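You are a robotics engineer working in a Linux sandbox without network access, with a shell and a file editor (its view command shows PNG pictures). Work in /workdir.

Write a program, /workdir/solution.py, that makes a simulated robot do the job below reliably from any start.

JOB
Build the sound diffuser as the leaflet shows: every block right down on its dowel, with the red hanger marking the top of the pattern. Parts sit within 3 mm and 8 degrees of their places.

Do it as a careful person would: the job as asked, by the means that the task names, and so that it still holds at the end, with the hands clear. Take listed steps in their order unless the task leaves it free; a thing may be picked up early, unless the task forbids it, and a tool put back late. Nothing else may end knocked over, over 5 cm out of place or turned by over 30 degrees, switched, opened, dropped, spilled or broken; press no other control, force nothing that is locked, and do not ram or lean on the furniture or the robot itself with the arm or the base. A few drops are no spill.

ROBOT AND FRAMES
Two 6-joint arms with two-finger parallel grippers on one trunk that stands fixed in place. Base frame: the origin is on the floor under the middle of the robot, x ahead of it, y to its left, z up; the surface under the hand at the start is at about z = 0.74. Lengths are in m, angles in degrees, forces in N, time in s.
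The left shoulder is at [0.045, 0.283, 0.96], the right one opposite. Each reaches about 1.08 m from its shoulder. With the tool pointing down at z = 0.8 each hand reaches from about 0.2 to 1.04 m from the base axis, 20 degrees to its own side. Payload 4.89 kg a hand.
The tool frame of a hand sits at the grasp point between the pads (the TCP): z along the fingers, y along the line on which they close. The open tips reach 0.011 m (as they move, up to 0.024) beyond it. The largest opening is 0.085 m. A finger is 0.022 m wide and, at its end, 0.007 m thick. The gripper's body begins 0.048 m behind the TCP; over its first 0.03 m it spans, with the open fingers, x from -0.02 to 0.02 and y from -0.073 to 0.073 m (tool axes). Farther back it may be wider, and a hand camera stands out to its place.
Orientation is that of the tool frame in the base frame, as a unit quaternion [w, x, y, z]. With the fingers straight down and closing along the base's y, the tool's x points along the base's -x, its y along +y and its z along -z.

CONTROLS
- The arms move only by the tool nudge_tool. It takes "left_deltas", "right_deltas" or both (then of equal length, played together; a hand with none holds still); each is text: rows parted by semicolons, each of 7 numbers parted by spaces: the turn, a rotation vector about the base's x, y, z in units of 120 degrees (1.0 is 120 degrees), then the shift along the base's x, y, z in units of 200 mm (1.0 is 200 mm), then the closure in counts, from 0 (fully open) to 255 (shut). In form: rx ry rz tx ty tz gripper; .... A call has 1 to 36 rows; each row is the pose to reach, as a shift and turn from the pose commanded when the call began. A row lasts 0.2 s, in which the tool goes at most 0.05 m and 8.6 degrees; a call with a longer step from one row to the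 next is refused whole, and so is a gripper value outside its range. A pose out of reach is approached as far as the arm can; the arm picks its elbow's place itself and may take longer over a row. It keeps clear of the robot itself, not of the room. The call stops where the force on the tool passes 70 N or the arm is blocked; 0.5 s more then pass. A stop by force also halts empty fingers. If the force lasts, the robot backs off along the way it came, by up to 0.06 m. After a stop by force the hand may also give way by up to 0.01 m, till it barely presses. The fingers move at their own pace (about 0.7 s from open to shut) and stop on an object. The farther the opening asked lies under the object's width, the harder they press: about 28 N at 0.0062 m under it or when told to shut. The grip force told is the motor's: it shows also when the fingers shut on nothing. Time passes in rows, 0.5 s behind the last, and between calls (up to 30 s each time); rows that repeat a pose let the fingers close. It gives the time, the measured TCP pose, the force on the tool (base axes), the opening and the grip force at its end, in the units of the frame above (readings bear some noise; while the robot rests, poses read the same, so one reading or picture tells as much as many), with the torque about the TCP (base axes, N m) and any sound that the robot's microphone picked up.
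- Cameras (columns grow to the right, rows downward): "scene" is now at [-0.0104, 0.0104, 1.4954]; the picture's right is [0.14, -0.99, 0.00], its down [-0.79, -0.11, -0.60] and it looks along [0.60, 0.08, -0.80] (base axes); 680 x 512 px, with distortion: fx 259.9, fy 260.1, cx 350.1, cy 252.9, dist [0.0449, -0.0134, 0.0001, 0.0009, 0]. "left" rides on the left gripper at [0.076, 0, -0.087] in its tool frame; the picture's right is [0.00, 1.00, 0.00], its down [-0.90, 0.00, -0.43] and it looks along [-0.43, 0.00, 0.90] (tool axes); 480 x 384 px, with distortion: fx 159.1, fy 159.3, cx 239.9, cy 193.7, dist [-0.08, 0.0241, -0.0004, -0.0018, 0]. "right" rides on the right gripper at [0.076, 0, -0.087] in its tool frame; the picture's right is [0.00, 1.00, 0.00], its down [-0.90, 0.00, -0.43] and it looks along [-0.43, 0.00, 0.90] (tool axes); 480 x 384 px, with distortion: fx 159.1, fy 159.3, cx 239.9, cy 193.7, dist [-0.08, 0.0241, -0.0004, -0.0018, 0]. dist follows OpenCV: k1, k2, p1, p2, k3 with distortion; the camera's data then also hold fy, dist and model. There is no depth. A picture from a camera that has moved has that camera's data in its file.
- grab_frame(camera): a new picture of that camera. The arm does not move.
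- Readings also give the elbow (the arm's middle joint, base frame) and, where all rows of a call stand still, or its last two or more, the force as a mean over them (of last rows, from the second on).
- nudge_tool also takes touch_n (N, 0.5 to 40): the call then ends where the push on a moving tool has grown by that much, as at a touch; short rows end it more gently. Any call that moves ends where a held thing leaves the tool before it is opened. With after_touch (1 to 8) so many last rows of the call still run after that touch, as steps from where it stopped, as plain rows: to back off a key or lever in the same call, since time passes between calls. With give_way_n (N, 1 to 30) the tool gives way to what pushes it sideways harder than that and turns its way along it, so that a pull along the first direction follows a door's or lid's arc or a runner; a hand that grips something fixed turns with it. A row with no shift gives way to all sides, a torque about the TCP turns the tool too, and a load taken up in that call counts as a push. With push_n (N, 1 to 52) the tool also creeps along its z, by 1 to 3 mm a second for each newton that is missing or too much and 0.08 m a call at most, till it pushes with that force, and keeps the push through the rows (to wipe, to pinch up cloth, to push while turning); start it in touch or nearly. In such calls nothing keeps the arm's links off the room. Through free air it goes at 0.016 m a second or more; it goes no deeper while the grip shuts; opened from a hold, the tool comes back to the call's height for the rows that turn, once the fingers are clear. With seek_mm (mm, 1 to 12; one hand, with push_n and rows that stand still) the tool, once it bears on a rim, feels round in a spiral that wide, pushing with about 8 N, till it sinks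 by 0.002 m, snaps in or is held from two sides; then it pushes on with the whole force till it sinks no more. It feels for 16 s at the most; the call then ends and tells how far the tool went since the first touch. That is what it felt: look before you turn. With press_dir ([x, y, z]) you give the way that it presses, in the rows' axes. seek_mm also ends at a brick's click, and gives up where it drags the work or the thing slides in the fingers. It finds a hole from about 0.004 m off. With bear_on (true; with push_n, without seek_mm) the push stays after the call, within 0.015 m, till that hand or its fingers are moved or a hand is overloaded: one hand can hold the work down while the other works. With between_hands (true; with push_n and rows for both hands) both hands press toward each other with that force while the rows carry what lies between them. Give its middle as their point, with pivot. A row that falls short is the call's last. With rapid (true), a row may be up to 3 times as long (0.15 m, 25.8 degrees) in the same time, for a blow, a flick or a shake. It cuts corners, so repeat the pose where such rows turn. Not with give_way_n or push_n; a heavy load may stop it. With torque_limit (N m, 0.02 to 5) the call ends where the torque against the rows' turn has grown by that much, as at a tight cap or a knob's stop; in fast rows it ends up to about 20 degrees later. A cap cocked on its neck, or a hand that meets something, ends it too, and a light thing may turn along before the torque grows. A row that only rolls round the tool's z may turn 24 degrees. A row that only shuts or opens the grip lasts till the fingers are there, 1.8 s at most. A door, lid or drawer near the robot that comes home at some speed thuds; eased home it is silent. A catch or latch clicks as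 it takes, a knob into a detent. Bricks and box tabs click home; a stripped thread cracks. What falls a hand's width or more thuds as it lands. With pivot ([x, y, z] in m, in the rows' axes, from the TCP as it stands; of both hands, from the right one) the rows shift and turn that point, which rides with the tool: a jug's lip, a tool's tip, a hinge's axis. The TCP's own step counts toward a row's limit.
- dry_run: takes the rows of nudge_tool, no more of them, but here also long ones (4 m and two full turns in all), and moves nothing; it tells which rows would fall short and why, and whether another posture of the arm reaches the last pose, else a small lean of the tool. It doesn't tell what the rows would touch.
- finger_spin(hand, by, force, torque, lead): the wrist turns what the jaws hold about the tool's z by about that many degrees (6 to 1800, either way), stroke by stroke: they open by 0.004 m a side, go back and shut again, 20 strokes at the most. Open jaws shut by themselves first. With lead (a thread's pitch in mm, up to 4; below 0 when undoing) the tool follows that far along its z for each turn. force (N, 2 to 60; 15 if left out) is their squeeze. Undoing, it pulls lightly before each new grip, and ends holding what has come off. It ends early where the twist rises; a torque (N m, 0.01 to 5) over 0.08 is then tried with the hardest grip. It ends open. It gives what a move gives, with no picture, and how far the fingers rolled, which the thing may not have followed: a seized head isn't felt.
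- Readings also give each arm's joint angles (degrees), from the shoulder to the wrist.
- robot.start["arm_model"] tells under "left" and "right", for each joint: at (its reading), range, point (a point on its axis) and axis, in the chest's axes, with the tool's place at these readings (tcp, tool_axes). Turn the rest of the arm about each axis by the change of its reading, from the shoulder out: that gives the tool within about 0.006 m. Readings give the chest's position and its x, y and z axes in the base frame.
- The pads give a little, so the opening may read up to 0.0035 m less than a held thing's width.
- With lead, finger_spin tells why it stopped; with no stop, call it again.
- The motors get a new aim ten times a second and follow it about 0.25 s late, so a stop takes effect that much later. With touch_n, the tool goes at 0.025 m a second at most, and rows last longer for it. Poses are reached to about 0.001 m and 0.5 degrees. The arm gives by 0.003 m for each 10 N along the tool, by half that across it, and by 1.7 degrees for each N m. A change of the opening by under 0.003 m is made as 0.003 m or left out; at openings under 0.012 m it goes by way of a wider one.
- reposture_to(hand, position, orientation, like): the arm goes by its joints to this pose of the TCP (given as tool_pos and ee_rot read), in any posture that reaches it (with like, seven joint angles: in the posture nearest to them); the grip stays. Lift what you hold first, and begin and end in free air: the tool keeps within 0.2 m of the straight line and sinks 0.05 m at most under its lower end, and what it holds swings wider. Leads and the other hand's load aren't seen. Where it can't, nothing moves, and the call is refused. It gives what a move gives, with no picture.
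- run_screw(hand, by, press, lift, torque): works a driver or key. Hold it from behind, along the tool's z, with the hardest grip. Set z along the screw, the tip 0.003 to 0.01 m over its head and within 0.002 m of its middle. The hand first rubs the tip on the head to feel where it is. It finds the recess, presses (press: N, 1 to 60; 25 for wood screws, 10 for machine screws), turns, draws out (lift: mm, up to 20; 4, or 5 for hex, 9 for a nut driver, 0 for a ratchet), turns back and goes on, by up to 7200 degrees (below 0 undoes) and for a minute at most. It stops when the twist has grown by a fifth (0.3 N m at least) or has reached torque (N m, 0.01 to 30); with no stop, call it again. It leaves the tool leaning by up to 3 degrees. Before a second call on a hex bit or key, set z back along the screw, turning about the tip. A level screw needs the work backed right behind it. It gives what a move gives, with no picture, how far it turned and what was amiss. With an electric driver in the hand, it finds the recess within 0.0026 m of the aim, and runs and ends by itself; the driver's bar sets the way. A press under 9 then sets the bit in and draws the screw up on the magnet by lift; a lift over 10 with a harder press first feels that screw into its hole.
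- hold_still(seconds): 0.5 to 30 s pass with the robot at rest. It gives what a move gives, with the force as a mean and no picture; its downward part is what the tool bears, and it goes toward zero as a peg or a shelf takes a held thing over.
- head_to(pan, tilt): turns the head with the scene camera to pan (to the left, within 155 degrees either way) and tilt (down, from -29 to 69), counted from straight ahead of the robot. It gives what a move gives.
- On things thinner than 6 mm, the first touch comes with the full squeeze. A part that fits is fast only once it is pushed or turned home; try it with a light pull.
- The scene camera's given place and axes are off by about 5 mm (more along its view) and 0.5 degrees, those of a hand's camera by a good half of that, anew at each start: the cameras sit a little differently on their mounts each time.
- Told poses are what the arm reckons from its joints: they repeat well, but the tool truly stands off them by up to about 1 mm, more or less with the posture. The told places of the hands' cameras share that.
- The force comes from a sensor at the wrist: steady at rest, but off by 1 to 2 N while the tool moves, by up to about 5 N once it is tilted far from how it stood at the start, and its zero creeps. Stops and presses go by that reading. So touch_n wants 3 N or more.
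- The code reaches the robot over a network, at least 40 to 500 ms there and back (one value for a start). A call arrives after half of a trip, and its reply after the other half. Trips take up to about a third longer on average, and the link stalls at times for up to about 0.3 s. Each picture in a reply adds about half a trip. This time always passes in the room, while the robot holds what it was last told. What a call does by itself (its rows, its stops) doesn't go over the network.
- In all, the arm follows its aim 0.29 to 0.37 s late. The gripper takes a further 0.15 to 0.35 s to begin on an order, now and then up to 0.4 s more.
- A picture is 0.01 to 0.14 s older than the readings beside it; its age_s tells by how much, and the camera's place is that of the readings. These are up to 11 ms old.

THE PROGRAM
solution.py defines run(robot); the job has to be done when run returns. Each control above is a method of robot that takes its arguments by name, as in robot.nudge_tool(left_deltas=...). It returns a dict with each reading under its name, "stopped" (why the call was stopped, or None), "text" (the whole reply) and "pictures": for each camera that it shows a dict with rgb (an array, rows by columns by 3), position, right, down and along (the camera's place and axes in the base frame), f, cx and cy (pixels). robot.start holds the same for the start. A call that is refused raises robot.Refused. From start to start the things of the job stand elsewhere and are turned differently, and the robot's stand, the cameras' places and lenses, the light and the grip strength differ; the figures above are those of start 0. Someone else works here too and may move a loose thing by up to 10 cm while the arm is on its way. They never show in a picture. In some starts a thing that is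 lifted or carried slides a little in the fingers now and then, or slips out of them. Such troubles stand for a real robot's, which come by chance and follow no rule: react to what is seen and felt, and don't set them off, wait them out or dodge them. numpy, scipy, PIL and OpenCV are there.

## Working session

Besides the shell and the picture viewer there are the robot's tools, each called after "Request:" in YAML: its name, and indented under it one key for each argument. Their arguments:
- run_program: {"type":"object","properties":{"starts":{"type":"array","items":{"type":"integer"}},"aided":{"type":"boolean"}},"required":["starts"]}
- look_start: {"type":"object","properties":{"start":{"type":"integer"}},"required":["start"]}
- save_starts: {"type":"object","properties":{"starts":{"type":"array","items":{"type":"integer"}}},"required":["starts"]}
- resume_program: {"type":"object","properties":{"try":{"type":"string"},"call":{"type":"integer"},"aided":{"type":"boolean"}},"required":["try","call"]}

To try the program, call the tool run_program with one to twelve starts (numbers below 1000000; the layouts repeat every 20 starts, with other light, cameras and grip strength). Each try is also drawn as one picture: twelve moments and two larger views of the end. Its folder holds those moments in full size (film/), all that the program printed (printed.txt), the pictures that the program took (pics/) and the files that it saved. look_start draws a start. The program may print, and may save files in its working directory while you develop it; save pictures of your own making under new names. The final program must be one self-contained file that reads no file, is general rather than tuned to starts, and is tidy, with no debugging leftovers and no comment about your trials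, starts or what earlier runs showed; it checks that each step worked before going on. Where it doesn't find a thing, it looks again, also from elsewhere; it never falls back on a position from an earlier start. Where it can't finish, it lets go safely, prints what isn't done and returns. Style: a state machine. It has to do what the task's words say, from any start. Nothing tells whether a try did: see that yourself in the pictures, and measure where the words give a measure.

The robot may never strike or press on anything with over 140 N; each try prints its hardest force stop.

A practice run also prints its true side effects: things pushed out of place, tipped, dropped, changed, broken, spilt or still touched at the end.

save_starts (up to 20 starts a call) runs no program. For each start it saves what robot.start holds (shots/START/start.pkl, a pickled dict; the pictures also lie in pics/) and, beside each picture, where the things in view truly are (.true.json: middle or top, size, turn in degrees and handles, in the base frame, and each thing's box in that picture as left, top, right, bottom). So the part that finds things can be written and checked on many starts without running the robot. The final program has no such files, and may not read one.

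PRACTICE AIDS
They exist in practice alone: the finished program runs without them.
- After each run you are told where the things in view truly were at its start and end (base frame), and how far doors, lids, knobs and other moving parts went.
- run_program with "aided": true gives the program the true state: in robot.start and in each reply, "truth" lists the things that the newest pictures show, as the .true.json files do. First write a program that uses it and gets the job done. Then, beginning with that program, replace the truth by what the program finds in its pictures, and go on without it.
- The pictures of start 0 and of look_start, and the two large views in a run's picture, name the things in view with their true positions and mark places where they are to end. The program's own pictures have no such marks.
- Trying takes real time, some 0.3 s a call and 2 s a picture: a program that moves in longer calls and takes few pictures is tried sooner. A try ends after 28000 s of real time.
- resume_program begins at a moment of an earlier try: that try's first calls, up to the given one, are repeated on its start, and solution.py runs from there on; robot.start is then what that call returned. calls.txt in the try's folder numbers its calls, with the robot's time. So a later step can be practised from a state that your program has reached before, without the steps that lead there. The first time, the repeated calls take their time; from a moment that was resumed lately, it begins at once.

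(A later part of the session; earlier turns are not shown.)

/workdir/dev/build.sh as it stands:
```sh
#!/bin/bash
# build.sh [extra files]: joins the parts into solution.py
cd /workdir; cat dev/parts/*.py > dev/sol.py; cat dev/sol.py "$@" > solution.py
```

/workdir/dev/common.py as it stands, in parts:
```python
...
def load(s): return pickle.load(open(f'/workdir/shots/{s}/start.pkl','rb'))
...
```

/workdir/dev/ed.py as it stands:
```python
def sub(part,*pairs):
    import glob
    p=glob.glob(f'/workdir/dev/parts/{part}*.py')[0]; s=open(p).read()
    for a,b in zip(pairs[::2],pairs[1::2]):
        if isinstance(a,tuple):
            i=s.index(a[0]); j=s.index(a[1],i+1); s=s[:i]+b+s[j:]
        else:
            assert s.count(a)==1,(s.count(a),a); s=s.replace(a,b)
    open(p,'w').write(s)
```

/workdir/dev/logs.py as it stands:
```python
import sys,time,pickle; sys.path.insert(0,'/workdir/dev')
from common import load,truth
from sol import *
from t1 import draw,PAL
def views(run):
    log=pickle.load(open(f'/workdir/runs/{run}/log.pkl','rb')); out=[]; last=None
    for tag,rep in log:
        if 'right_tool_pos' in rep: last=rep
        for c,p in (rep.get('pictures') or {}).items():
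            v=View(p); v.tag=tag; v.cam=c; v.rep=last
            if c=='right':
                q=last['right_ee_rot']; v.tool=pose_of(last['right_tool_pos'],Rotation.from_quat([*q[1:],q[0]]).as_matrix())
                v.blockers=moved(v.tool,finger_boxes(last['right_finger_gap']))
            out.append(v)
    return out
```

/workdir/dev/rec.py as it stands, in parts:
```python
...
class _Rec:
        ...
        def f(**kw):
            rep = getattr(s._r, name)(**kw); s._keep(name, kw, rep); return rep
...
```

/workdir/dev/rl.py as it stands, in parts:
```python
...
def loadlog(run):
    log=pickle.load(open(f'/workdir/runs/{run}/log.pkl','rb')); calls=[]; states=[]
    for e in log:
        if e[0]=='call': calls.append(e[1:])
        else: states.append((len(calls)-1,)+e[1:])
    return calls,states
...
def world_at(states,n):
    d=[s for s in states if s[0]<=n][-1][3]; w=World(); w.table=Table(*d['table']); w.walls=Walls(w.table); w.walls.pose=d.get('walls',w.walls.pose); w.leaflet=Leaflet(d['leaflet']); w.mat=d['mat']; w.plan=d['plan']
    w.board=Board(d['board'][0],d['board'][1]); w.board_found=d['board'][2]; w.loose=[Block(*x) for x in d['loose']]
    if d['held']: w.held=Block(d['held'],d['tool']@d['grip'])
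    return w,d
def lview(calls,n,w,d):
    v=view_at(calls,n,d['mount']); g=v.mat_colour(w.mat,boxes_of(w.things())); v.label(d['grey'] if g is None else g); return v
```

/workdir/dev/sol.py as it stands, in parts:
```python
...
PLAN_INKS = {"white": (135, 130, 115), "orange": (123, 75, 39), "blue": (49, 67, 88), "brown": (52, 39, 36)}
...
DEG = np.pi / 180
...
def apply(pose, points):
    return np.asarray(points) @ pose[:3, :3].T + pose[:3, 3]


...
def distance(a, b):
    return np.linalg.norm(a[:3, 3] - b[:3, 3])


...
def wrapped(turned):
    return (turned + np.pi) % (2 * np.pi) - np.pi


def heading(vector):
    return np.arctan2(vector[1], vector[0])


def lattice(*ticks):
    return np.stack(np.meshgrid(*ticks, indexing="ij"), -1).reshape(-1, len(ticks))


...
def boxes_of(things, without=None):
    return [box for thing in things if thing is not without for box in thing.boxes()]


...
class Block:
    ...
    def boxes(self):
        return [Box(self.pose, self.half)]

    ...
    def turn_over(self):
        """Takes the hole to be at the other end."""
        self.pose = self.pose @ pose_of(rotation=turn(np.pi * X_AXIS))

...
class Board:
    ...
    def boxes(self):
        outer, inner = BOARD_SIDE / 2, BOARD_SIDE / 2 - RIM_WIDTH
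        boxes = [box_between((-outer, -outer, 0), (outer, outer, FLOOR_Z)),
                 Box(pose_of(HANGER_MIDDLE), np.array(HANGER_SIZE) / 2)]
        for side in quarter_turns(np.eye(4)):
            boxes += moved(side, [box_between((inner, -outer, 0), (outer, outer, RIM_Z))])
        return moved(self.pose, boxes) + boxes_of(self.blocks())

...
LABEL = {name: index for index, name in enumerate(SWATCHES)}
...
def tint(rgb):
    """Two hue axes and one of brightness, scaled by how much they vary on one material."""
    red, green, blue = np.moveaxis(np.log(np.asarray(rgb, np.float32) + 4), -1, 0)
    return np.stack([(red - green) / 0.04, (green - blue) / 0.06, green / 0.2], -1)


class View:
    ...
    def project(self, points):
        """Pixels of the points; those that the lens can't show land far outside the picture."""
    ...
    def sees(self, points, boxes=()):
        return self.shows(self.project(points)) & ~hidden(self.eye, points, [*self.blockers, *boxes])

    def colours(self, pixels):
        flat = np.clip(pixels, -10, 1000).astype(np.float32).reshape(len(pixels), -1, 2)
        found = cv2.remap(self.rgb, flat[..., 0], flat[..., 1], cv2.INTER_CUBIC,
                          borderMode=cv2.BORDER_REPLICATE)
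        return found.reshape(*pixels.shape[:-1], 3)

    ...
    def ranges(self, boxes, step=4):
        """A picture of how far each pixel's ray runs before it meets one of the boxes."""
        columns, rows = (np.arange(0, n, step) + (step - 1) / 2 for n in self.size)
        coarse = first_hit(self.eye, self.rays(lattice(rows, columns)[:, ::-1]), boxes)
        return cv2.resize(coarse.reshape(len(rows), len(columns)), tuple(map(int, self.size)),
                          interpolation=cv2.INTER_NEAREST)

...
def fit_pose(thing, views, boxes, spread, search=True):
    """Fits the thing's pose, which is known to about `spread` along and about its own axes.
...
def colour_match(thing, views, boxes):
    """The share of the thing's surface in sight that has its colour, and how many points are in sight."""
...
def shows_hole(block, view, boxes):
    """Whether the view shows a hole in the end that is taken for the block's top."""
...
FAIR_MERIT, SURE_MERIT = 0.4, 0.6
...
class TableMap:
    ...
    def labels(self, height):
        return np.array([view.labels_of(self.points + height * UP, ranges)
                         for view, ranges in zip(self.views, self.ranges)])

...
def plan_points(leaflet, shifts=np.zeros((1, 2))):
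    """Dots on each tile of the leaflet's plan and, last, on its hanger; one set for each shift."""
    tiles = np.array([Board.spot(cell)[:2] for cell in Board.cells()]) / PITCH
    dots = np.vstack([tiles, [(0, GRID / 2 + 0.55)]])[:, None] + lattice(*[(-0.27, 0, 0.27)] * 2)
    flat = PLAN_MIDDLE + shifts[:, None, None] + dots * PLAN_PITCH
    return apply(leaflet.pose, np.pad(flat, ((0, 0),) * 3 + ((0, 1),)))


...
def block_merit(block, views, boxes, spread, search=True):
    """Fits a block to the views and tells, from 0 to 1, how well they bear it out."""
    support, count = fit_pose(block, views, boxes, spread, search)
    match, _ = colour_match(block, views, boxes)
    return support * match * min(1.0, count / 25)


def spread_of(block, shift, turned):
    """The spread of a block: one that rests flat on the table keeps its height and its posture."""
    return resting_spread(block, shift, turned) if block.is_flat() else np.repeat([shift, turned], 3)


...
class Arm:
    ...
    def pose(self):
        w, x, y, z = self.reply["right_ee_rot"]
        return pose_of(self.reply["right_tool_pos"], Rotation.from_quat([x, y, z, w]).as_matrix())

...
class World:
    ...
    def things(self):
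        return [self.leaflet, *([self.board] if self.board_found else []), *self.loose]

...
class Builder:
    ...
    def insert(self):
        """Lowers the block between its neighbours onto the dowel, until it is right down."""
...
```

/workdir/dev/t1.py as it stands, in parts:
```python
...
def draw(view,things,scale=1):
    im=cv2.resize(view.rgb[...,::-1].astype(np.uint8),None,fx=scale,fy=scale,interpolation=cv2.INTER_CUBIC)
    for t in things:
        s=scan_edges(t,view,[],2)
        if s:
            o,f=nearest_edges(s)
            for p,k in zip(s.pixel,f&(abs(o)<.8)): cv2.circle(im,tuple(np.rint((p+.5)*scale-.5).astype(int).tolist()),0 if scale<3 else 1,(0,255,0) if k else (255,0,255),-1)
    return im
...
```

```bash
cd /workdir/dev; nproc; cat > t39.py <<'E'
# statistics of a block's merit in single views, against its pose when it was gripped
from rl import *
from multiprocessing import Pool
def one(run):
    calls,states=loadlog(run); out=[]
    for i,s in enumerate(states):
        if i<3 or s[1] not in('APPROACH','READ_LEAFLET','CARRY','RELEASE','SURVEY'): continue
        for n in range(states[i-1][0]+1,s[0]+1):
            if calls[n][0]!='grab_frame': continue
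            w,d=world_at(states,states[i-1][0] if s[1]!='SURVEY' else s[0])
            if s[1]=='SURVEY' and n<s[0]-2: continue
            v=lview(calls,n,w,d)
            if w.held and s[1]!='RELEASE':
                w.held.pose=v.tool@d['grip']; v.blockers+=w.held.boxes(); v.labels[np.isfinite(v.ranges(w.held.boxes()))]=LABEL['unseen']
            for b in w.loose:
                later=[t[3]['job'] for t in states[i:] if t[1]=='GRASP' and t[3]['job'][0]==b.colour]
                err=min([np.linalg.norm(j[1][:3,3]-b.pose[:3,3]) for j in later],default=9)
                bx=boxes_of(w.things(),b); t=copy(b); sup,c=fit_pose(t,[v],bx,spread_of(b,.002,3*DEG)); m,mc=colour_match(t,[v],bx)
                vis=v.sees(apply(b.pose,b.body),bx).mean()
                out.append((run,n,s[1],b.colour,b.pose[:3,3].round(3),b.pose[2,2],err,sup,c,m,vis,np.linalg.norm(v.eye-b.pose[:3,3])))
    return out
if __name__=='__main__':
    import os
    runs=[r for r in sorted(os.listdir('../runs')) if r.startswith('015')]
    with Pool() as p: R=sum(p.map(one,runs),[])
    pickle.dump(R,open('/tmp/t39.pkl','wb')); print(len(R))
E
OMP_NUM_THREADS=1 timeout 570 python3 t39.py
```

```text
2
5035
```

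```bash
cd /workdir/dev; python3 - <<'E'
import pickle,numpy as np
R=pickle.load(open('/tmp/t39.pkl','rb'))
A=np.array([r[5:] for r in R]); z,err,sup,c,m,vis,rng=A.T
good=err<.004; bad=(err>.008)&(err<.03)
print(good.sum(),bad.sum(),((err>=.004)&(err<=.008)).sum(),(err>=.03).sum())
mer=sup*m
for cm in (25,40):
  for rm in (.25,.35,.5,9):
    for vm in (.6,.9):
      k=(c>=cm)&(rng<rm)&(vis>vm)
      print(cm,rm,vm,'n',(k&good).sum(),(k&bad).sum(),'|',' '.join('<%.2f: %d/%d'%(t,(k&good&(mer<t)).sum(),(k&bad&(mer<t)).sum()) for t in (.25,.35,.45,.55)))
from collections import defaultdict
D=defaultdict(list)
for r,b in zip(R,err):
    if .005<b<.03: D[(r[0],r[3],tuple(r[4][:2].round(2)),round(r[5],2),round(b,3))].append('%d:%.2f(%d,%.1f,%.2f)'%(r[1],r[7]*r[9],r[8],r[10],r[11]))
for k,v in D.items(): print(k,len(v),' '.join(v[:12]))
E
```

```text
4981 50 4 0
25 0.25 0.6 n 763 2 | <0.25: 1/1 <0.35: 2/2 <0.45: 2/2 <0.55: 6/2
25 0.25 0.9 n 649 2 | <0.25: 1/1 <0.35: 2/2 <0.45: 2/2 <0.55: 4/2
25 0.35 0.6 n 1879 12 | <0.25: 1/5 <0.35: 2/7 <0.45: 2/8 <0.55: 7/10
25 0.35 0.9 n 1455 9 | <0.25: 1/4 <0.35: 2/5 <0.45: 2/6 <0.55: 4/8
25 0.5 0.6 n 2260 18 | <0.25: 1/5 <0.35: 2/7 <0.45: 2/8 <0.55: 7/13
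25 0.5 0.9 n 1674 15 | <0.25: 1/4 <0.35: 2/5 <0.45: 2/6 <0.55: 4/11
25 9 0.6 n 2295 18 | <0.25: 1/5 <0.35: 2/7 <0.45: 2/8 <0.55: 7/13
25 9 0.9 n 1693 15 | <0.25: 1/4 <0.35: 2/5 <0.45: 2/6 <0.55: 4/11
40 0.25 0.6 n 735 2 | <0.25: 1/1 <0.35: 2/2 <0.45: 2/2 <0.55: 5/2
40 0.25 0.9 n 630 2 | <0.25: 1/1 <0.35: 2/2 <0.45: 2/2 <0.55: 4/2
40 0.35 0.6 n 1821 12 | <0.25: 1/5 <0.35: 2/7 <0.45: 2/8 <0.55: 5/10
40 0.35 0.9 n 1429 9 | <0.25: 1/4 <0.35: 2/5 <0.45: 2/6 <0.55: 4/8
40 0.5 0.6 n 2190 17 | <0.25: 1/5 <0.35: 2/7 <0.45: 2/8 <0.55: 5/12
40 0.5 0.9 n 1647 14 | <0.25: 1/4 <0.35: 2/5 <0.45: 2/6 <0.55: 4/10
40 9 0.6 n 2223 17 | <0.25: 1/5 <0.35: 2/7 <0.45: 2/8 <0.55: 5/12
40 9 0.9 n 1666 14 | <0.25: 1/4 <0.35: 2/5 <0.45: 2/6 <0.55: 4/10
('015_start42', 'orange', (np.float64(0.4), np.float64(0.06)), np.float64(1.0), np.float64(0.006)) 2 24:0.00(0,0.0,0.51) 26:0.78(64,1.0,0.26)
('015_start42', 'white', (np.float64(0.35), np.float64(-0.0)), np.float64(1.0), np.float64(0.006)) 2 24:0.00(0,0.0,0.56) 26:1.00(57,1.0,0.24)
('015_start45', 'orange', (np.float64(0.5), np.float64(0.18)), np.float64(-0.0), np.float64(0.018)) 23 25:0.00(0,0.1,0.44) 27:0.24(82,1.0,0.31) 32:0.00(0,0.0,0.24) 38:0.00(0,0.0,0.29) 40:0.00(0,0.0,0.39) 45:0.55(22,0.4,0.33) 53:0.64(74,0.9,0.36) 55:0.00(0,0.0,0.52) 60:0.00(0,0.0,0.20) 66:0.74(26,0.3,0.26) 68:0.00(0,0.0,0.44) 73:0.37(39,0.5,0.38)
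('015_start49', 'orange', (np.float64(0.42), np.float64(0.17)), np.float64(0.13), np.float64(0.019)) 27 18:0.00(0,0.0,0.47) 20:0.00(0,0.0,0.52) 25:0.00(0,0.0,0.29) 31:0.64(44,0.3,0.33) 33:0.24(62,0.8,0.32) 38:0.67(6,0.0,0.34) 44:0.90(39,0.5,0.36) 46:0.25(52,0.6,0.38) 48:0.51(36,0.9,0.49) 50:0.00(0,0.0,0.37) 55:0.50(71,1.0,0.27) 61:0.55(69,1.0,0.31)
```

```bash
cd /workdir/dev; python3 - <<'E'
import pickle,numpy as np
R=pickle.load(open('/tmp/t39.pkl','rb'))
A=np.array([r[5:] for r in R]); z,err,sup,c,m,vis,rng=A.T
good=err<.004; bad=(err>.008)&(err<.03)
mer=sup*m*np.minimum(1,c/25)
for rm in (.35,.4,.5):
    for vm in (.6,.75,.9):
      k=(rng<rm)&(vis>vm)
      print(rm,vm,'n',(k&good).sum(),(k&bad).sum(),'|',' '.join('<%.2f: %d/%d'%(t,(k&good&(mer<t)).sum(),(k&bad&(mer<t)).sum()) for t in (.25,.3,.35,.45,.55)))
for i in np.flatnonzero((rng<.4)&(vis>.75)&(mer<.45)): print(R[i][:5],np.round(R[i][5:],3))
E
```

```text
0.35 0.6 n 1881 12 | <0.25: 1/5 <0.30: 1/7 <0.35: 2/7 <0.45: 2/8 <0.55: 7/10
0.35 0.75 n 1702 10 | <0.25: 1/5 <0.30: 1/6 <0.35: 2/6 <0.45: 2/7 <0.55: 4/9
0.35 0.9 n 1455 9 | <0.25: 1/4 <0.30: 1/5 <0.35: 2/5 <0.45: 2/6 <0.55: 4/8
0.4 0.6 n 2092 15 | <0.25: 1/5 <0.30: 1/7 <0.35: 2/7 <0.45: 2/8 <0.55: 7/11
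0.4 0.75 n 1862 13 | <0.25: 1/5 <0.30: 1/6 <0.35: 2/6 <0.45: 2/7 <0.55: 4/10
0.4 0.9 n 1567 12 | <0.25: 1/4 <0.30: 1/5 <0.35: 2/5 <0.45: 2/6 <0.55: 4/9
0.5 0.6 n 2264 18 | <0.25: 1/5 <0.30: 1/7 <0.35: 2/7 <0.45: 2/8 <0.55: 7/13
0.5 0.75 n 1995 16 | <0.25: 1/5 <0.30: 1/6 <0.35: 2/6 <0.45: 2/7 <0.55: 4/12
0.5 0.9 n 1674 15 | <0.25: 1/4 <0.30: 1/5 <0.35: 2/5 <0.45: 2/6 <0.55: 4/11
('015_start45', 27, 'APPROACH', 'orange', array([0.5  , 0.176, 0.76 ])) [-0.00e+00  1.80e-02  3.17e-01  8.20e+01  7.53e-01  1.00e+00  3.11e-01]
('015_start45', 94, 'APPROACH', 'orange', array([0.5  , 0.176, 0.76 ])) [-0.00e+00  1.80e-02  3.00e-01  7.00e+01  4.78e-01  1.00e+00  2.69e-01]
('015_start45', 99, 'CARRY', 'orange', array([0.5  , 0.176, 0.76 ])) [-0.00e+00  1.80e-02  4.21e-01  7.60e+01  1.00e+00  1.00e+00  3.10e-01]
('015_start45', 120, 'APPROACH', 'orange', array([0.5  , 0.176, 0.76 ])) [-0.00e+00  1.80e-02  1.52e-01  6.60e+01  7.46e-01  1.00e+00  2.53e-01]
('015_start49', 33, 'APPROACH', 'white', array([ 0.357, -0.061,  0.753])) [1.00e+00 4.00e-03 2.86e-01 4.20e+01 8.59e-01 1.00e+00 2.36e-01]
('015_start49', 33, 'APPROACH', 'orange', array([0.418, 0.171, 0.759])) [1.27e-01 1.90e-02 3.39e-01 6.20e+01 6.98e-01 7.75e-01 3.22e-01]
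('015_start49', 46, 'APPROACH', 'white', array([ 0.357, -0.061,  0.753])) [1.00e+00 4.00e-03 3.51e-01 5.70e+01 8.60e-01 1.00e+00 2.31e-01]
('015_start49', 115, 'APPROACH', 'orange', array([0.418, 0.171, 0.759])) [1.27e-01 1.90e-02 4.05e-01 8.40e+01 7.21e-01 1.00e+00 2.48e-01]
('015_start49', 126, 'APPROACH', 'orange', array([0.418, 0.171, 0.759])) [1.27e-01 1.90e-02 3.40e-01 5.00e+01 5.03e-01 1.00e+00 2.44e-01]
```

```bash
cd /workdir/dev; python3 - <<'E'
from ed import sub
sub('6',('''        for block in list(world.loose):
            boxes = boxes_of(world.things(), block)
            if focus''','''        if world.board_found:
            match'''),'''        for block in list(world.loose):
            boxes, trial = boxes_of(world.things(), block), copy(block)
            merit = block_merit(trial, [view], boxes, spread_of(block, 0.002, 3 * DEG))
            if merit > 0.5 and focus is not None and distance(block.pose, focus) < 0.13:
                block.pose = trial.pose
                if shows_hole(block, view, boxes):
                    block.turn_over()
            match, count = colour_match(block, [view], boxes)
            if (count >= 12 and match < 0.3) or (merit < POOR_MERIT and is_in_plain_view(block, view, boxes)):
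                world.loose.remove(block)
''',
'''        boxes = boxes_of(world.things(), block)
        if block in world.loose and block_merit(copy(block), [view], boxes, spread_of(block, 0.001, DEG)) < 0.35:
''','''        merit = block_merit(copy(block), [view], boxes_of(world.things(), block), spread_of(block, 0.001, DEG))
        if merit < POOR_MERIT and block in world.loose:
''')
sub('3','FAIR_MERIT, SURE_MERIT = 0.4, 0.6','POOR_MERIT, FAIR_MERIT, SURE_MERIT = 0.35, 0.4, 0.6',
'''def is_framed(block, views):''','''def is_in_plain_view(block, view, boxes):
    return distance(block.pose, view.pose) < 0.4 and view.sees(apply(block.pose, block.body), boxes).mean() > 0.75


def is_framed(block, views):''')
E
./build.sh; awk 'length>118 {print FILENAME": "FNR": "length}' parts/*; python3 - <<'E'
import ast,re
s=open('/workdir/dev/sol.py').read(); t=ast.parse(s)
names=set()
for n in ast.walk(t):
    if isinstance(n,(ast.FunctionDef,ast.ClassDef)): names.add(n.name)
    if isinstance(n,ast.Name) and isinstance(n.ctx,ast.Store): names.add(n.id)
    if isinstance(n,ast.Attribute) and isinstance(n.ctx,ast.Store): names.add(n.attr)
    if isinstance(n,ast.alias): names.add(n.asname or n.name)
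print([n for n in names if len(re.findall(r'\b'+n+r'\b',s))<2])
# unused locals / args
for f in ast.walk(t):
    if isinstance(f,ast.FunctionDef):
        st={n.id for n in ast.walk(f) if isinstance(n,ast.Name) and isinstance(n.ctx,ast.Store)}|{a.arg for a in f.args.args}
        ld={n.id for n in ast.walk(f) if isinstance(n,ast.Name) and isinstance(n.ctx,ast.Load)}
        u=st-ld-{'_','self'}
        if u: print(f.name,u)
E
```

```text
['read_leaflet', 'release', 'grasp', 'find_scene', 'wrapped', 'carry', 'survey', 'approach', 'recover', 'insert', 'set_down', 'inspect', 'choose']
```

```bash
cd /workdir/dev; python3 - <<'E'
from ed import sub
sub('1',('def wrapped(turned):','def heading(vector):'),'')
E
./build.sh dev/rec.py; python3 -c "import sys; sys.path.insert(0,'/workdir'); import solution"
```

```text
(no output)
```

Request:
run_program:
  starts: [52,53,54,55,56,57,58,59]

```text
start 52: the program ran to its end; ended at 84 s after 35 calls; force stops 0; side effects: none; picture: runs/016_start52/film.png
truly, at the start (base frame, m): diffuser board middle [0.587, 0.022, 0.756], turned -43.0 degrees; diffuser block middle [0.369, 0.05, 0.752], turned -67.0 degrees; diffuser block middle [0.602, -0.178, 0.752], turned -2.0 degrees; diffuser block middle [0.477, -0.144, 0.752], turned -85.0 degrees; diffuser block middle [0.265, 0.053, 0.752], turned 121.0 degrees; diffuser block middle [0.559, -0.237, 0.765], turned -24.0 degrees; diffuser block middle [0.357, 0.138, 0.765], turned 63.0 degrees; diffuser block middle [0.701, -0.184, 0.765], turned 126.0 degrees; diffuser block middle [0.438, 0.157, 0.765], turned -18.0 degrees; diffuser block middle [0.429, -0.061, 0.777], turned 151.0 degrees; diffuser block middle [0.687, -0.085, 0.777],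 turned -29.0 degrees; diffuser block middle [0.792, -0.227, 0.777], turned 99.0 degrees; diffuser block middle [0.499, 0.315, 0.777], turned -18.0 degrees; diffuser block middle [0.481, 0.11, 0.79], turned -45.0 degrees; diffuser block middle [0.537, 0.233, 0.79], turned -124.0 degrees; diffuser block middle [0.779, -0.038, 0.79], turned -14.0 degrees
truly, at the end (base frame, m): diffuser board middle [0.587, 0.022, 0.756], turned -43.0 degrees; diffuser block middle [0.369, 0.05, 0.752], turned -67.0 degrees; diffuser block middle [0.602, -0.178, 0.752], turned -2.0 degrees; diffuser block middle [0.477, -0.144, 0.752], turned -85.0 degrees; diffuser block middle [0.265, 0.053, 0.752], turned 121.0 degrees; diffuser block middle [0.559, -0.237, 0.765], turned -24.0 degrees; diffuser block middle [0.357, 0.138, 0.765], turned 63.0 degrees; diffuser block middle [0.701, -0.184, 0.765], turned 126.0 degrees; diffuser block middle [0.438, 0.157, 0.765], turned -18.0 degrees; diffuser block middle [0.429, -0.061, 0.777], turned 151.0 degrees; diffuser block middle [0.687, -0.085, 0.777], turned -29.0 degrees; diffuser block middle [0.792, -0.227, 0.777], turned 99.0 degrees; diffuser block middle [0.499, 0.315, 0.777], turned -18.0 degrees; diffuser block middle [0.481, 0.11, 0.79], turned -45.0 degrees; diffuser block middle [0.537, 0.233, 0.79], turned -124.0 degrees; diffuser block middle [0.779, -0.038, 0.79], turned -14.0 degrees
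Not done: no block is right down on the dowels (row, column) [(0, 0), (0, 1), (0, 2), (0, 3), (1, 0), (1, 1), (1, 2), (1, 3), (2, 0), (2, 1), (2, 2), (2, 3), (3, 0), (3, 1), (3, 2), (3, 3)]. ['\n  File "solution.py", line 1780, in read_leaflet\n    self.count("read the leaflet", 8)\n    ~~~~~~~~~~^^^^^^^^^^^^^^^^^^^^^^^\n  File "solution.py", line 1581, in count\n    raise Stuck(f"could not {what}")\n<run_path>.Stuck: could not read the leaflet\n'] real 102s calls 36

start 53: the program ran to its end; ended at 619 s after 277 calls; force stops 0; side effects: none; picture: runs/016_start53/film.png
truly, at the start (base frame, m): diffuser board middle [0.63, 0.064, 0.756], turned -44.0 degrees; diffuser block middle [0.445, -0.006, 0.752], turned -167.0 degrees; diffuser block middle [0.696, -0.255, 0.752], turned 20.0 degrees; diffuser block middle [0.531, -0.072, 0.752], turned -75.0 degrees; diffuser block middle [0.36, 0.073, 0.752], turned -17.0 degrees; diffuser block middle [0.589, -0.146, 0.765], turned -69.0 degrees; diffuser block middle [0.365, 0.203, 0.765], turned 148.0 degrees; diffuser block middle [0.805, -0.15, 0.765], turned 38.0 degrees; diffuser block middle [0.453, 0.273, 0.765], turned 157.0 degrees; diffuser block middle [0.446, 0.106, 0.777], turned -68.0 degrees; diffuser block middle [0.753, -0.093, 0.777], turned 39.0 degrees; diffuser block middle [0.902, -0.097, 0.777], turned 96.0 degrees; diffuser block middle [0.547, 0.293, 0.777], turned 24.0 degrees; diffuser block middle [0.551, 0.191, 0.79], turned 116.0 degrees; diffuser block middle [0.601, 0.243, 0.79], turned -137.0 degrees; diffuser block middle [0.793, -0.033, 0.79], turned -147.0 degrees
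truly, at the end (base frame, m): diffuser board middle [0.629, 0.064, 0.756], turned -45.0 degrees; diffuser block middle [0.647, 0.054, 0.772], turned -134.0 degrees; diffuser block middle [0.647, 0.11, 0.772], turned 46.0 degrees; diffuser block middle [0.619, -0.031, 0.772], turned -43.0 degrees; diffuser block middle [0.563, 0.082, 0.772], turned -46.0 degrees; diffuser block middle [0.619, 0.082, 0.785], turned -45.0 degrees; diffuser block middle [0.704, 0.054, 0.785], turned 136.0 degrees; diffuser block middle [0.534, 0.054, 0.785], turned 45.0 degrees; diffuser block middle [0.619, 0.026, 0.785], turned 135.0 degrees; diffuser block middle [0.619, 0.139, 0.797], turned -44.0 degrees; diffuser block middle [0.676, 0.026, 0.797], turned 47.0 degrees; diffuser block middle [0.591, -0.003, 0.797], turned 136.0 degrees; diffuser block middle [0.591, 0.054, 0.797], turned 45.0 degrees; diffuser block middle [0.591, 0.11, 0.81], turned 135.0 degrees; diffuser block middle [0.676, 0.083, 0.81], turned -135.0 degrees; diffuser block middle [0.562, 0.025, 0.81], turned 135.0 degrees
Done: all blocks are on their dowels. [] real 872s calls 278

start 54: the program ran to its end; ended at 550 s after 233 calls; force stops 0; side effects: none; picture: runs/016_start54/film.png
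truly, at the start (base frame, m): diffuser board middle [0.607, -0.057, 0.756], turned -48.0 degrees; diffuser block middle [0.397, -0.06, 0.752], turned 54.0 degrees; diffuser block middle [0.783, -0.398, 0.752], turned -161.0 degrees; diffuser block middle [0.659, -0.27, 0.752], turned -130.0 degrees; diffuser block middle [0.363, 0.019, 0.752], turned -90.0 degrees; diffuser block middle [0.577, -0.252, 0.765], turned -53.0 degrees; diffuser block middle [0.393, 0.088, 0.765], turned 145.0 degrees; diffuser block middle [0.675, -0.189, 0.765], turned -46.0 degrees; diffuser block middle [0.507, 0.179, 0.765], turned -55.0 degrees; diffuser block middle [0.443, -0.007, 0.777], turned -178.0 degrees; diffuser block middle [0.75, -0.14, 0.777], turned 166.0 degrees; diffuser block middle [0.818, -0.325, 0.777], turned -67.0 degrees; diffuser block middle [0.585, 0.264, 0.777], turned -37.0 degrees; diffuser block middle [0.481, 0.074, 0.79], turned 45.0 degrees; diffuser block middle [0.553, 0.113, 0.79], turned -158.0 degrees; diffuser block middle [0.793, -0.075, 0.79], turned -83.0 degrees
truly, at the end (base frame, m): diffuser board middle [0.607, -0.057, 0.756], turned -48.0 degrees; diffuser block middle [0.629, -0.012, 0.772], turned 42.0 degrees; diffuser block middle [0.625, -0.068, 0.772], turned -138.0 degrees; diffuser block middle [0.592, -0.151, 0.772], turned -138.0 degrees; diffuser block middle [0.542, -0.035, 0.772], turned -138.0 degrees; diffuser block middle [0.682, -0.071, 0.785], turned -48.0 degrees; diffuser block middle [0.595, -0.095, 0.785], turned 132.0 degrees; diffuser block middle [0.599, -0.038, 0.785], turned -48.0 degrees; diffuser block middle [0.512, -0.061, 0.785], turned -48.0 degrees; diffuser block middle [0.569, -0.065, 0.797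], turned 132.0 degrees; diffuser block middle [0.565, -0.121, 0.797], turned 132.0 degrees; diffuser block middle [0.652, -0.098, 0.797], turned -48.0 degrees; diffuser block middle [0.602, 0.018, 0.797], turned -48.0 degrees; diffuser block middle [0.655, -0.041, 0.81], turned 42.0 degrees; diffuser block middle [0.622, -0.124, 0.81], turned -138.0 degrees; diffuser block middle [0.572, -0.009, 0.81], turned -48.0 degrees
Done: all blocks are on their dowels. [] real 772s calls 234

start 55: the program ran to its end; ended at 549 s after 251 calls; force stops 0; side effects: none; picture: runs/016_start55/film.png
truly, at the start (base frame, m): diffuser board middle [0.576, 0.04, 0.756], turned -45.0 degrees; diffuser block middle [0.493, -0.113, 0.752], turned 31.0 degrees; diffuser block middle [0.756, -0.258, 0.752], turned -20.0 degrees; diffuser block middle [0.639, -0.2, 0.752], turned 121.0 degrees; diffuser block middle [0.27, 0.049, 0.752], turned -168.0 degrees; diffuser block middle [0.487, -0.199, 0.765], turned -156.0 degrees; diffuser block middle [0.299, 0.116, 0.765], turned -130.0 degrees; diffuser block middle [0.829, -0.238, 0.765], turned -39.0 degrees; diffuser block middle [0.395, 0.179, 0.765], turned 98.0 degrees; diffuser block middle [0.363, 0.084, 0.777], turned -108.0 degrees; diffuser block middle [0.679, -0.078, 0.777], turned 102.0 degrees; diffuser block middle [0.779, -0.137, 0.777], turned 137.0 degrees; diffuser block middle [0.49, 0.225, 0.777], turned 84.0 degrees; diffuser block middle [0.461, 0.142, 0.79], turned 137.0 degrees; diffuser block middle [0.53, 0.176, 0.79], turned -44.0 degrees; diffuser block middle [0.767, 0.008, 0.79], turned -176.0 degrees
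truly, at the end (base frame, m): diffuser board middle [0.577, 0.04, 0.756], turned -45.0 degrees; diffuser block middle [0.595, 0.087, 0.772], turned 44.0 degrees; diffuser block middle [0.595, 0.031, 0.772], turned 44.0 degrees; diffuser block middle [0.511, 0.059, 0.772], turned 134.0 degrees; diffuser block middle [0.567, -0.054, 0.772], turned 134.0 degrees; diffuser block middle [0.652, 0.03, 0.785], turned -136.0 degrees; diffuser block middle [0.567, 0.002, 0.785], turned -136.0 degrees; diffuser block middle [0.482, 0.031, 0.785], turned -45.0 degrees; diffuser block middle [0.567, 0.059, 0.785], turned 44.0 degrees; diffuser block middle [0.623, 0.002, 0.797], turned -136.0 degrees; diffuser block middle [0.567, 0.116, 0.797], turned 135.0 degrees; diffuser block middle [0.539, 0.031, 0.797], turned 135.0 degrees; diffuser block middle [0.538, -0.026, 0.797], turned 44.0 degrees; diffuser block middle [0.538, 0.087, 0.81], turned 134.0 degrees; diffuser block middle [0.51, 0.002, 0.81], turned -44.0 degrees; diffuser block middle [0.595, -0.026, 0.81], turned -136.0 degrees
Done: all blocks are on their dowels. [] real 776s calls 252

start 56: the program ran to its end; ended at 560 s after 245 calls; force stops 0; side effects: none; picture: runs/016_start56/film.png
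truly, at the start (base frame, m): diffuser board middle [0.627, 0.002, 0.756], turned -46.0 degrees; diffuser block middle [0.476, -0.064, 0.752], turned 163.0 degrees; diffuser block middle [0.741, -0.261, 0.752], turned -59.0 degrees; diffuser block middle [0.581, -0.197, 0.752], turned -104.0 degrees; diffuser block middle [0.331, -0.011, 0.752], turned 162.0 degrees; diffuser block middle [0.497, -0.187, 0.765], turned 40.0 degrees; diffuser block middle [0.38, 0.104, 0.765], turned 159.0 degrees; diffuser block middle [0.656, -0.298, 0.765], turned -68.0 degrees; diffuser block middle [0.427, 0.16, 0.765], turned 165.0 degrees; diffuser block middle [0.404, 0.022, 0.777], turned -82.0 degrees; diffuser block middle [0.715, -0.134, 0.777], turned -45.0 degrees; diffuser block middle [0.796, -0.195, 0.777], turned 88.0 degrees; diffuser block middle [0.481, 0.22, 0.777], turned 135.0 degrees; diffuser block middle [0.481, 0.11, 0.79], turned -19.0 degrees; diffuser block middle [0.538, 0.174, 0.79], turned -41.0 degrees; diffuser block middle [0.756, -0.071, 0.79], turned -114.0 degrees
truly, at the end (base frame, m): diffuser board middle [0.627, 0.003, 0.756], turned -46.0 degrees; diffuser block middle [0.561, 0.022, 0.772], turned 134.0 degrees; diffuser block middle [0.646, -0.008, 0.772], turned -46.0 degrees; diffuser block middle [0.647, 0.049, 0.772], turned -46.0 degrees; diffuser block middle [0.616, -0.092, 0.772], turned 134.0 degrees; diffuser block middle [0.618, 0.021, 0.785], turned 44.0 degrees; diffuser block middle [0.617, -0.035, 0.785], turned 134.0 degrees; diffuser block middle [0.702, -0.008, 0.785], turned 44.0 degrees; diffuser block middle [0.532, -0.006, 0.785], turned 134.0 degrees; diffuser block middle [0.674, -0.036, 0.797], turned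 -136.0 degrees; diffuser block middle [0.589, -0.007, 0.797], turned -46.0 degrees; diffuser block middle [0.619, 0.077, 0.797], turned 134.0 degrees; diffuser block middle [0.588, -0.063, 0.797], turned 134.0 degrees; diffuser block middle [0.645, -0.064, 0.81], turned -46.0 degrees; diffuser block middle [0.674, 0.02, 0.81], turned -46.0 degrees; diffuser block middle [0.561, -0.035, 0.81], turned -136.0 degrees
Done: all blocks are on their dowels. [] real 797s calls 246

start 57: the program ran to its end; ended at 678 s after 311 calls; force stops 0; side effects: none; picture: runs/016_start57/film.png
truly, at the start (base frame, m): diffuser board middle [0.597, 0.046, 0.756], turned -44.0 degrees; diffuser block middle [0.41, -0.051, 0.752], turned 76.0 degrees; diffuser block middle [0.592, -0.292, 0.752], turned -86.0 degrees; diffuser block middle [0.533, -0.194, 0.752], turned 135.0 degrees; diffuser block middle [0.276, 0.036, 0.752], turned 129.0 degrees; diffuser block middle [0.517, -0.119, 0.765], turned -160.0 degrees; diffuser block middle [0.319, 0.16, 0.765], turned -132.0 degrees; diffuser block middle [0.661, -0.26, 0.765], turned -79.0 degrees; diffuser block middle [0.454, 0.248, 0.765], turned -67.0 degrees; diffuser block middle [0.347, -0.014, 0.777], turned -2.0 degrees; diffuser block middle [0.683, -0.085, 0.777], turned -52.0 degrees; diffuser block middle [0.866, -0.192, 0.777], turned -79.0 degrees; diffuser block middle [0.436, 0.111, 0.777], turned -109.0 degrees; diffuser block middle [0.509, 0.169, 0.79], turned -20.0 degrees; diffuser block middle [0.544, 0.253, 0.79], turned 151.0 degrees; diffuser block middle [0.74, -0.016, 0.79], turned -28.0 degrees
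truly, at the end (base frame, m): diffuser board middle [0.597, 0.046, 0.756], turned -44.0 degrees; diffuser block middle [0.614, 0.093, 0.772], turned 46.0 degrees; diffuser block middle [0.53, 0.063, 0.772], turned -44.0 degrees; diffuser block middle [0.589, -0.049, 0.772], turned 136.0 degrees; diffuser block middle [0.615, 0.036, 0.772], turned 136.0 degrees; diffuser block middle [0.672, 0.037, 0.785], turned -134.0 degrees; diffuser block middle [0.587, 0.064, 0.785], turned -134.0 degrees; diffuser block middle [0.588, 0.007, 0.785], turned -44.0 degrees; diffuser block middle [0.503, 0.034, 0.785], turned -44.0 degrees; diffuser block middle [0.644, 0.009, 0.797], turned -44.0 degrees; diffuser block middle [0.559, 0.035, 0.797], turned -44.0 degrees; diffuser block middle [0.56, -0.022, 0.797], turned -44.0 degrees; diffuser block middle [0.585, 0.12, 0.797], turned -134.0 degrees; diffuser block middle [0.616, -0.02, 0.81], turned -44.0 degrees; diffuser block middle [0.643, 0.065, 0.81], turned 136.0 degrees; diffuser block middle [0.531, 0.006, 0.81], turned -44.0 degrees
Done: all blocks are on their dowels. [] real 944s calls 312

start 58: the program ran to its end; ended at 774 s after 346 calls; force stops 0; side effects: none; picture: runs/016_start58/film.png
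truly, at the start (base frame, m): diffuser board middle [0.632, -0.005, 0.756], turned -44.0 degrees; diffuser block middle [0.359, -0.044, 0.752], turned 92.0 degrees; diffuser block middle [0.675, -0.262, 0.752], turned 32.0 degrees; diffuser block middle [0.705, -0.182, 0.752], turned -61.0 degrees; diffuser block middle [0.308, 0.042, 0.752], turned 69.0 degrees; diffuser block middle [0.564, -0.245, 0.765], turned 85.0 degrees; diffuser block middle [0.354, 0.122, 0.765], turned -43.0 degrees; diffuser block middle [0.72, -0.307, 0.765], turned -133.0 degrees; diffuser block middle [0.43, 0.167, 0.765], turned -25.0 degrees; diffuser block middle [0.461, -0.068, 0.777], turned -37.0 degrees; diffuser block middle [0.75, -0.114, 0.777], turned -105.0 degrees; diffuser block middle [0.836, -0.233, 0.777], turned 102.0 degrees; diffuser block middle [0.556, 0.202, 0.777], turned 101.0 degrees; diffuser block middle [0.417, 0.068, 0.79], turned -116.0 degrees; diffuser block middle [0.488, 0.106, 0.79], turned -63.0 degrees; diffuser block middle [0.796, -0.051, 0.79], turned 119.0 degrees
truly, at the end (base frame, m): diffuser board middle [0.632, -0.005, 0.756], turned -44.0 degrees; diffuser block middle [0.624, -0.099, 0.772], turned 136.0 degrees; diffuser block middle [0.565, 0.013, 0.772], turned 47.0 degrees; diffuser block middle [0.65, 0.042, 0.772], turned -44.0 degrees; diffuser block middle [0.651, -0.014, 0.772], turned 46.0 degrees; diffuser block middle [0.707, -0.013, 0.785], turned 136.0 degrees; diffuser block middle [0.538, -0.016, 0.785], turned -44.0 degrees; diffuser block middle [0.622, 0.014, 0.785], turned -134.0 degrees; diffuser block middle [0.623, -0.043, 0.785], turned -44.0 degrees; diffuser block middle [0.621, 0.07, 0.797], turned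 -44.0 degrees; diffuser block middle [0.594, -0.015, 0.797], turned -133.0 degrees; diffuser block middle [0.596, -0.072, 0.797], turned 137.0 degrees; diffuser block middle [0.68, -0.042, 0.797], turned 47.0 degrees; diffuser block middle [0.567, -0.044, 0.81], turned -134.0 degrees; diffuser block middle [0.593, 0.041, 0.81], turned -44.0 degrees; diffuser block middle [0.679, 0.015, 0.81], turned 136.0 degrees
Done: all blocks are on their dowels. [] real 1037s calls 347

start 59: the program ran to its end; ended at 595 s after 252 calls; force stops 0; side effects: none; picture: runs/016_start59/film.png
truly, at the start (base frame, m): diffuser board middle [0.573, -0.048, 0.756], turned -46.0 degrees; diffuser block middle [0.382, -0.072, 0.752], turned -174.0 degrees; diffuser block middle [0.705, -0.253, 0.752], turned -81.0 degrees; diffuser block middle [0.669, -0.186, 0.752], turned -39.0 degrees; diffuser block middle [0.302, 0.034, 0.752], turned -178.0 degrees; diffuser block middle [0.613, -0.22, 0.765], turned 148.0 degrees; diffuser block middle [0.357, 0.075, 0.765], turned -64.0 degrees; diffuser block middle [0.916, -0.217, 0.765], turned 83.0 degrees; diffuser block middle [0.394, 0.167, 0.765], turned 120.0 degrees; diffuser block middle [0.395, 0.016, 0.777], turned -47.0 degrees; diffuser block middle [0.703, -0.134, 0.777], turned 45.0 degrees; diffuser block middle [0.838, -0.127, 0.777], turned -174.0 degrees; diffuser block middle [0.54, 0.181, 0.777], turned 47.0 degrees; diffuser block middle [0.476, 0.09, 0.79], turned 32.0 degrees; diffuser block middle [0.617, 0.151, 0.79], turned -170.0 degrees; diffuser block middle [0.734, -0.078, 0.79], turned 133.0 degrees
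truly, at the end (base frame, m): diffuser board middle [0.57, -0.055, 0.756], turned -47.0 degrees; diffuser block middle [0.556, -0.149, 0.772], turned 132.0 degrees; diffuser block middle [0.59, -0.009, 0.772], turned -47.0 degrees; diffuser block middle [0.588, -0.065, 0.772], turned -47.0 degrees; diffuser block middle [0.504, -0.034, 0.772], turned 132.0 degrees; diffuser block middle [0.561, -0.036, 0.785], turned 133.0 degrees; diffuser block middle [0.559, -0.093, 0.785], turned -47.0 degrees; diffuser block middle [0.475, -0.061, 0.785], turned 133.0 degrees; diffuser block middle [0.644, -0.068, 0.785], turned 133.0 degrees; diffuser block middle [0.563, 0.021, 0.797], turned -47.0 degrees; diffuser block middle [0.529, -0.119, 0.797], turned 43.0 degrees; diffuser block middle [0.615, -0.095, 0.797], turned -137.0 degrees; diffuser block middle [0.531, -0.063, 0.797], turned 43.0 degrees; diffuser block middle [0.617, -0.038, 0.81], turned 43.0 degrees; diffuser block middle [0.533, -0.007, 0.81], turned -137.0 degrees; diffuser block middle [0.585, -0.122, 0.81], turned 132.0 degrees
Done: all blocks are on their dowels. [] real 796s calls 253
```

```bash
cd /workdir/dev; cat v.py; python3 - <<'E'
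from rl import *
calls,states=loadlog('016_start52')
for s in states: print(s[0],s[1],s[2],s[3]['leaflet'][:3,3].round(3) if s[3]['leaflet'] is not None else None, s[3]['tool'][:3,3].round(2))
print([n for n,c in enumerate(calls) if c[0]=='grab_frame'])
E
```

```text
# v.py RUN n1 n2 ...: the pictures with the world's outlines at that time
from rl import *
calls,states=loadlog(sys.argv[1]); ims=[]
for n in map(int,sys.argv[2:]):
    while calls[n][0]!='grab_frame': n+=1
    m=min(s[0] for s in states if s[0]>=n); w,d=world_at(states,m); v=lview(calls,n,w,d)
    im=draw(v,[w.board]+w.board.blocks()+w.loose+([w.held] if w.held and m==n else []),2)[100:740,160:800].copy(); cv2.putText(im,str(n),(5,25),0,.8,(0,255,255),2); ims.append(im)
while len(ims)%3 and len(ims)>3: ims.append(ims[0]*0)
cv2.imwrite('/workdir/pics/a.png',np.vstack([np.hstack(ims[i:i+3]) for i in range(0,len(ims),3)]))
3 FIND_SCENE CALIBRATE [0.679 0.195 0.74 ] [ 0.45 -0.3   1.1 ]
11 CALIBRATE SURVEY [0.673 0.183 0.74 ] [0.57 0.01 0.91]
18 SURVEY READ_LEAFLET [0.673 0.183 0.74 ] [0.64 0.11 1.06]
20 READ_LEAFLET READ_LEAFLET [0.671 0.182 0.739] [0.78 0.06 0.91]
22 READ_LEAFLET READ_LEAFLET [0.671 0.18  0.739] [0.76 0.12 0.93]
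24 READ_LEAFLET READ_LEAFLET [0.677 0.184 0.742] [0.76 0.   0.93]
26 READ_LEAFLET READ_LEAFLET [0.675 0.184 0.74 ] [0.81 0.11 0.92]
28 READ_LEAFLET READ_LEAFLET [0.672 0.181 0.739] [0.7  0.06 0.9 ]
30 READ_LEAFLET READ_LEAFLET [0.672 0.18  0.739] [0.72 0.11 0.9 ]
32 READ_LEAFLET READ_LEAFLET [0.672 0.182 0.739] [ 0.79 -0.    0.91]
34 READ_LEAFLET READ_LEAFLET [0.673 0.18  0.735] [0.78 0.12 0.91]
34 READ_LEAFLET ERROR [0.673 0.18  0.735] [0.78 0.12 0.91]
35 FINISH DONE [0.673 0.18  0.735] [ 0.45 -0.3   1.1 ]
[3, 5, 7, 9, 11, 13, 15, 18, 20, 22, 24, 26, 28, 30, 32, 34]
```

View /workdir/runs/016_start52/film.png

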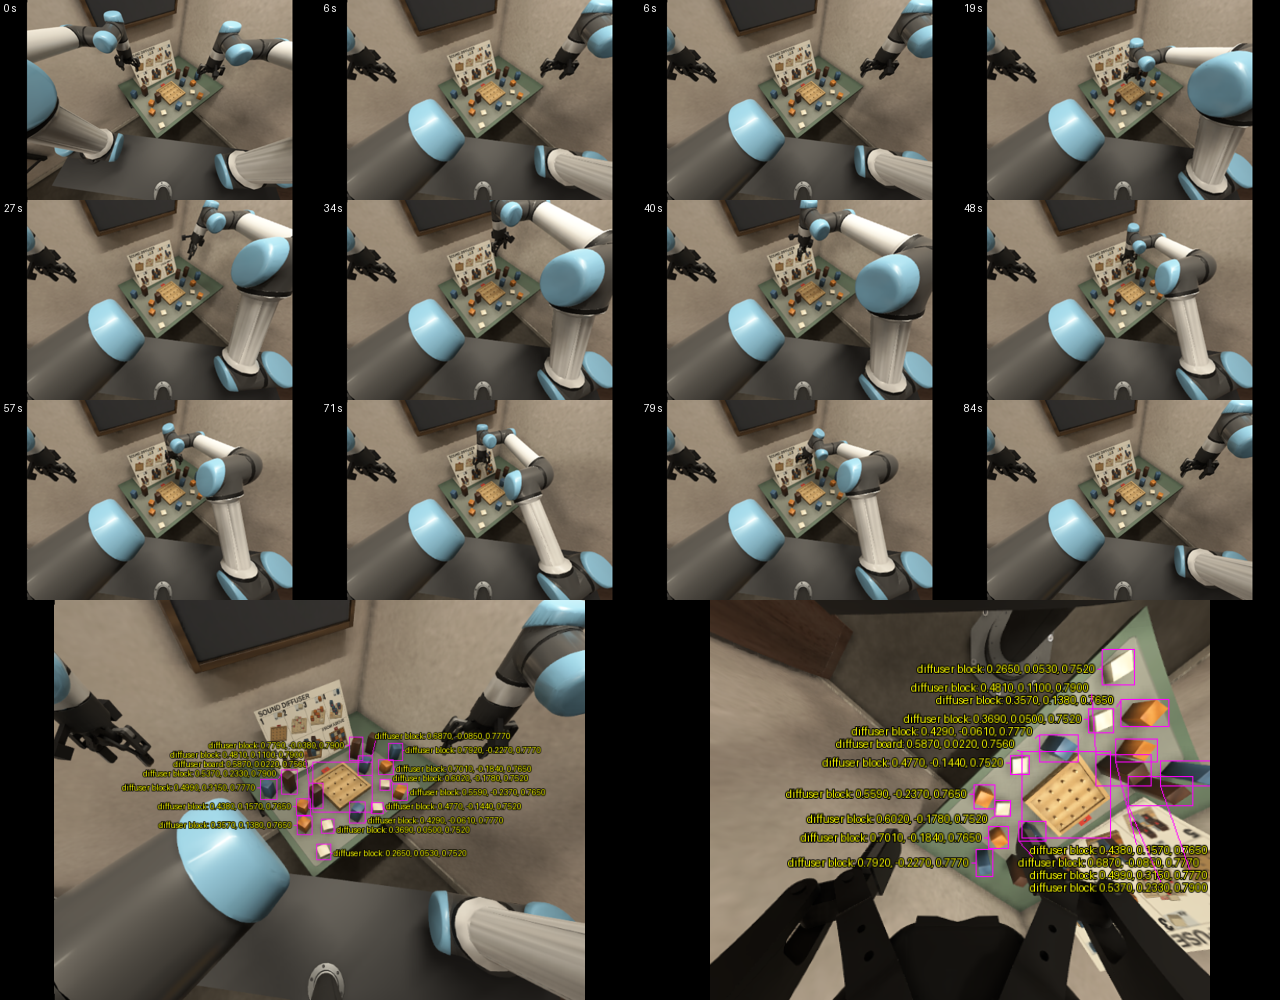

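```bash
cd /workdir/dev; cat > t40.py <<'E'
from rl import *
run=sys.argv[1]; calls,states=loadlog(run); ims=[]
for n in map(int,sys.argv[2:]):
    m=min(s[0] for s in states if s[0]>=n); w,d=world_at(states,m); v=lview(calls,n,w,d)
    im=draw(v,[w.leaflet],2)
    for p in v.project(plan_points(w.leaflet)[0,:,4]): cv2.circle(im,tuple(int(x) for x in (p+.5)*2),2,(0,255,0),-1)
    im=cv2.resize(im,(640,512),interpolation=cv2.INTER_AREA); cv2.putText(im,str(n),(5,25),0,.8,(0,255,255),2); ims.append(im)
    leaflet,view,boxes=w.leaflet,v,boxes_of(w.loose)
    shifts=lattice(*[np.arange(-0.02, 0.0201, 0.001)] * 2)
    points = plan_points(leaflet, shifts)
    shades = tint(np.maximum(view.colours(view.project(points)), 0))
    shades -= shades[:, :-1].mean((1, 2), keepdims=True)
    tiles, hanger = shades[:, :-1], shades[:, -1]
    inks = tint(list(PLAN_INKS.values()))
    misfit = np.linalg.norm(tiles[..., None, :] - (inks - inks.mean(0)), axis=-1).mean(2)
    redness = (hanger[..., 0] - 1.5 * hanger[..., 1]).mean(1)
    best = np.argmin(misfit.min(2).mean(1) - 0.05 * redness)
    first, second = np.sort(misfit[best], axis=1)[:, :2].T
    print(n,shifts[best].round(3),'red %.1f'%redness[best],misfit[best].argmin(1),(first/second).max().round(2),view.sees(points[best].reshape(-1, 3), boxes).mean())
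while len(ims)%3 and len(ims)>3: ims.append(ims[0]*0)
cv2.imwrite('/workdir/pics/a.png',np.vstack([np.hstack(ims[i:i+3]) for i in range(0,len(ims),3)]))
E
python3 t40.py 016_start52 20 22 24 26 28 30
```

```text
20 [-0.006 -0.011] red -0.2 [3 3 0 0 3 0 0 0 3 0 0 0 0 0 0 0] 0.82 1.0
22 [-0.007 -0.009] red 0.1 [3 3 0 0 3 0 0 0 3 0 0 0 0 0 0 0] 0.88 1.0
24 [-0.012  0.02 ] red -0.4 [3 0 0 0 3 1 0 0 3 3 0 0 3 0 0 0] 0.86 1.0
26 [-0.01  -0.016] red 0.0 [3 3 0 0 3 0 0 0 3 0 0 0 0 0 0 0] 0.81 1.0
28 [-0.008 -0.01 ] red 0.0 [3 3 0 0 3 0 0 0 3 0 0 0 0 0 0 0] 0.86 1.0
30 [-0.006 -0.013] red 0.2 [3 3 0 0 3 0 0 0 3 0 0 0 0 0 0 0] 0.92 1.0
```

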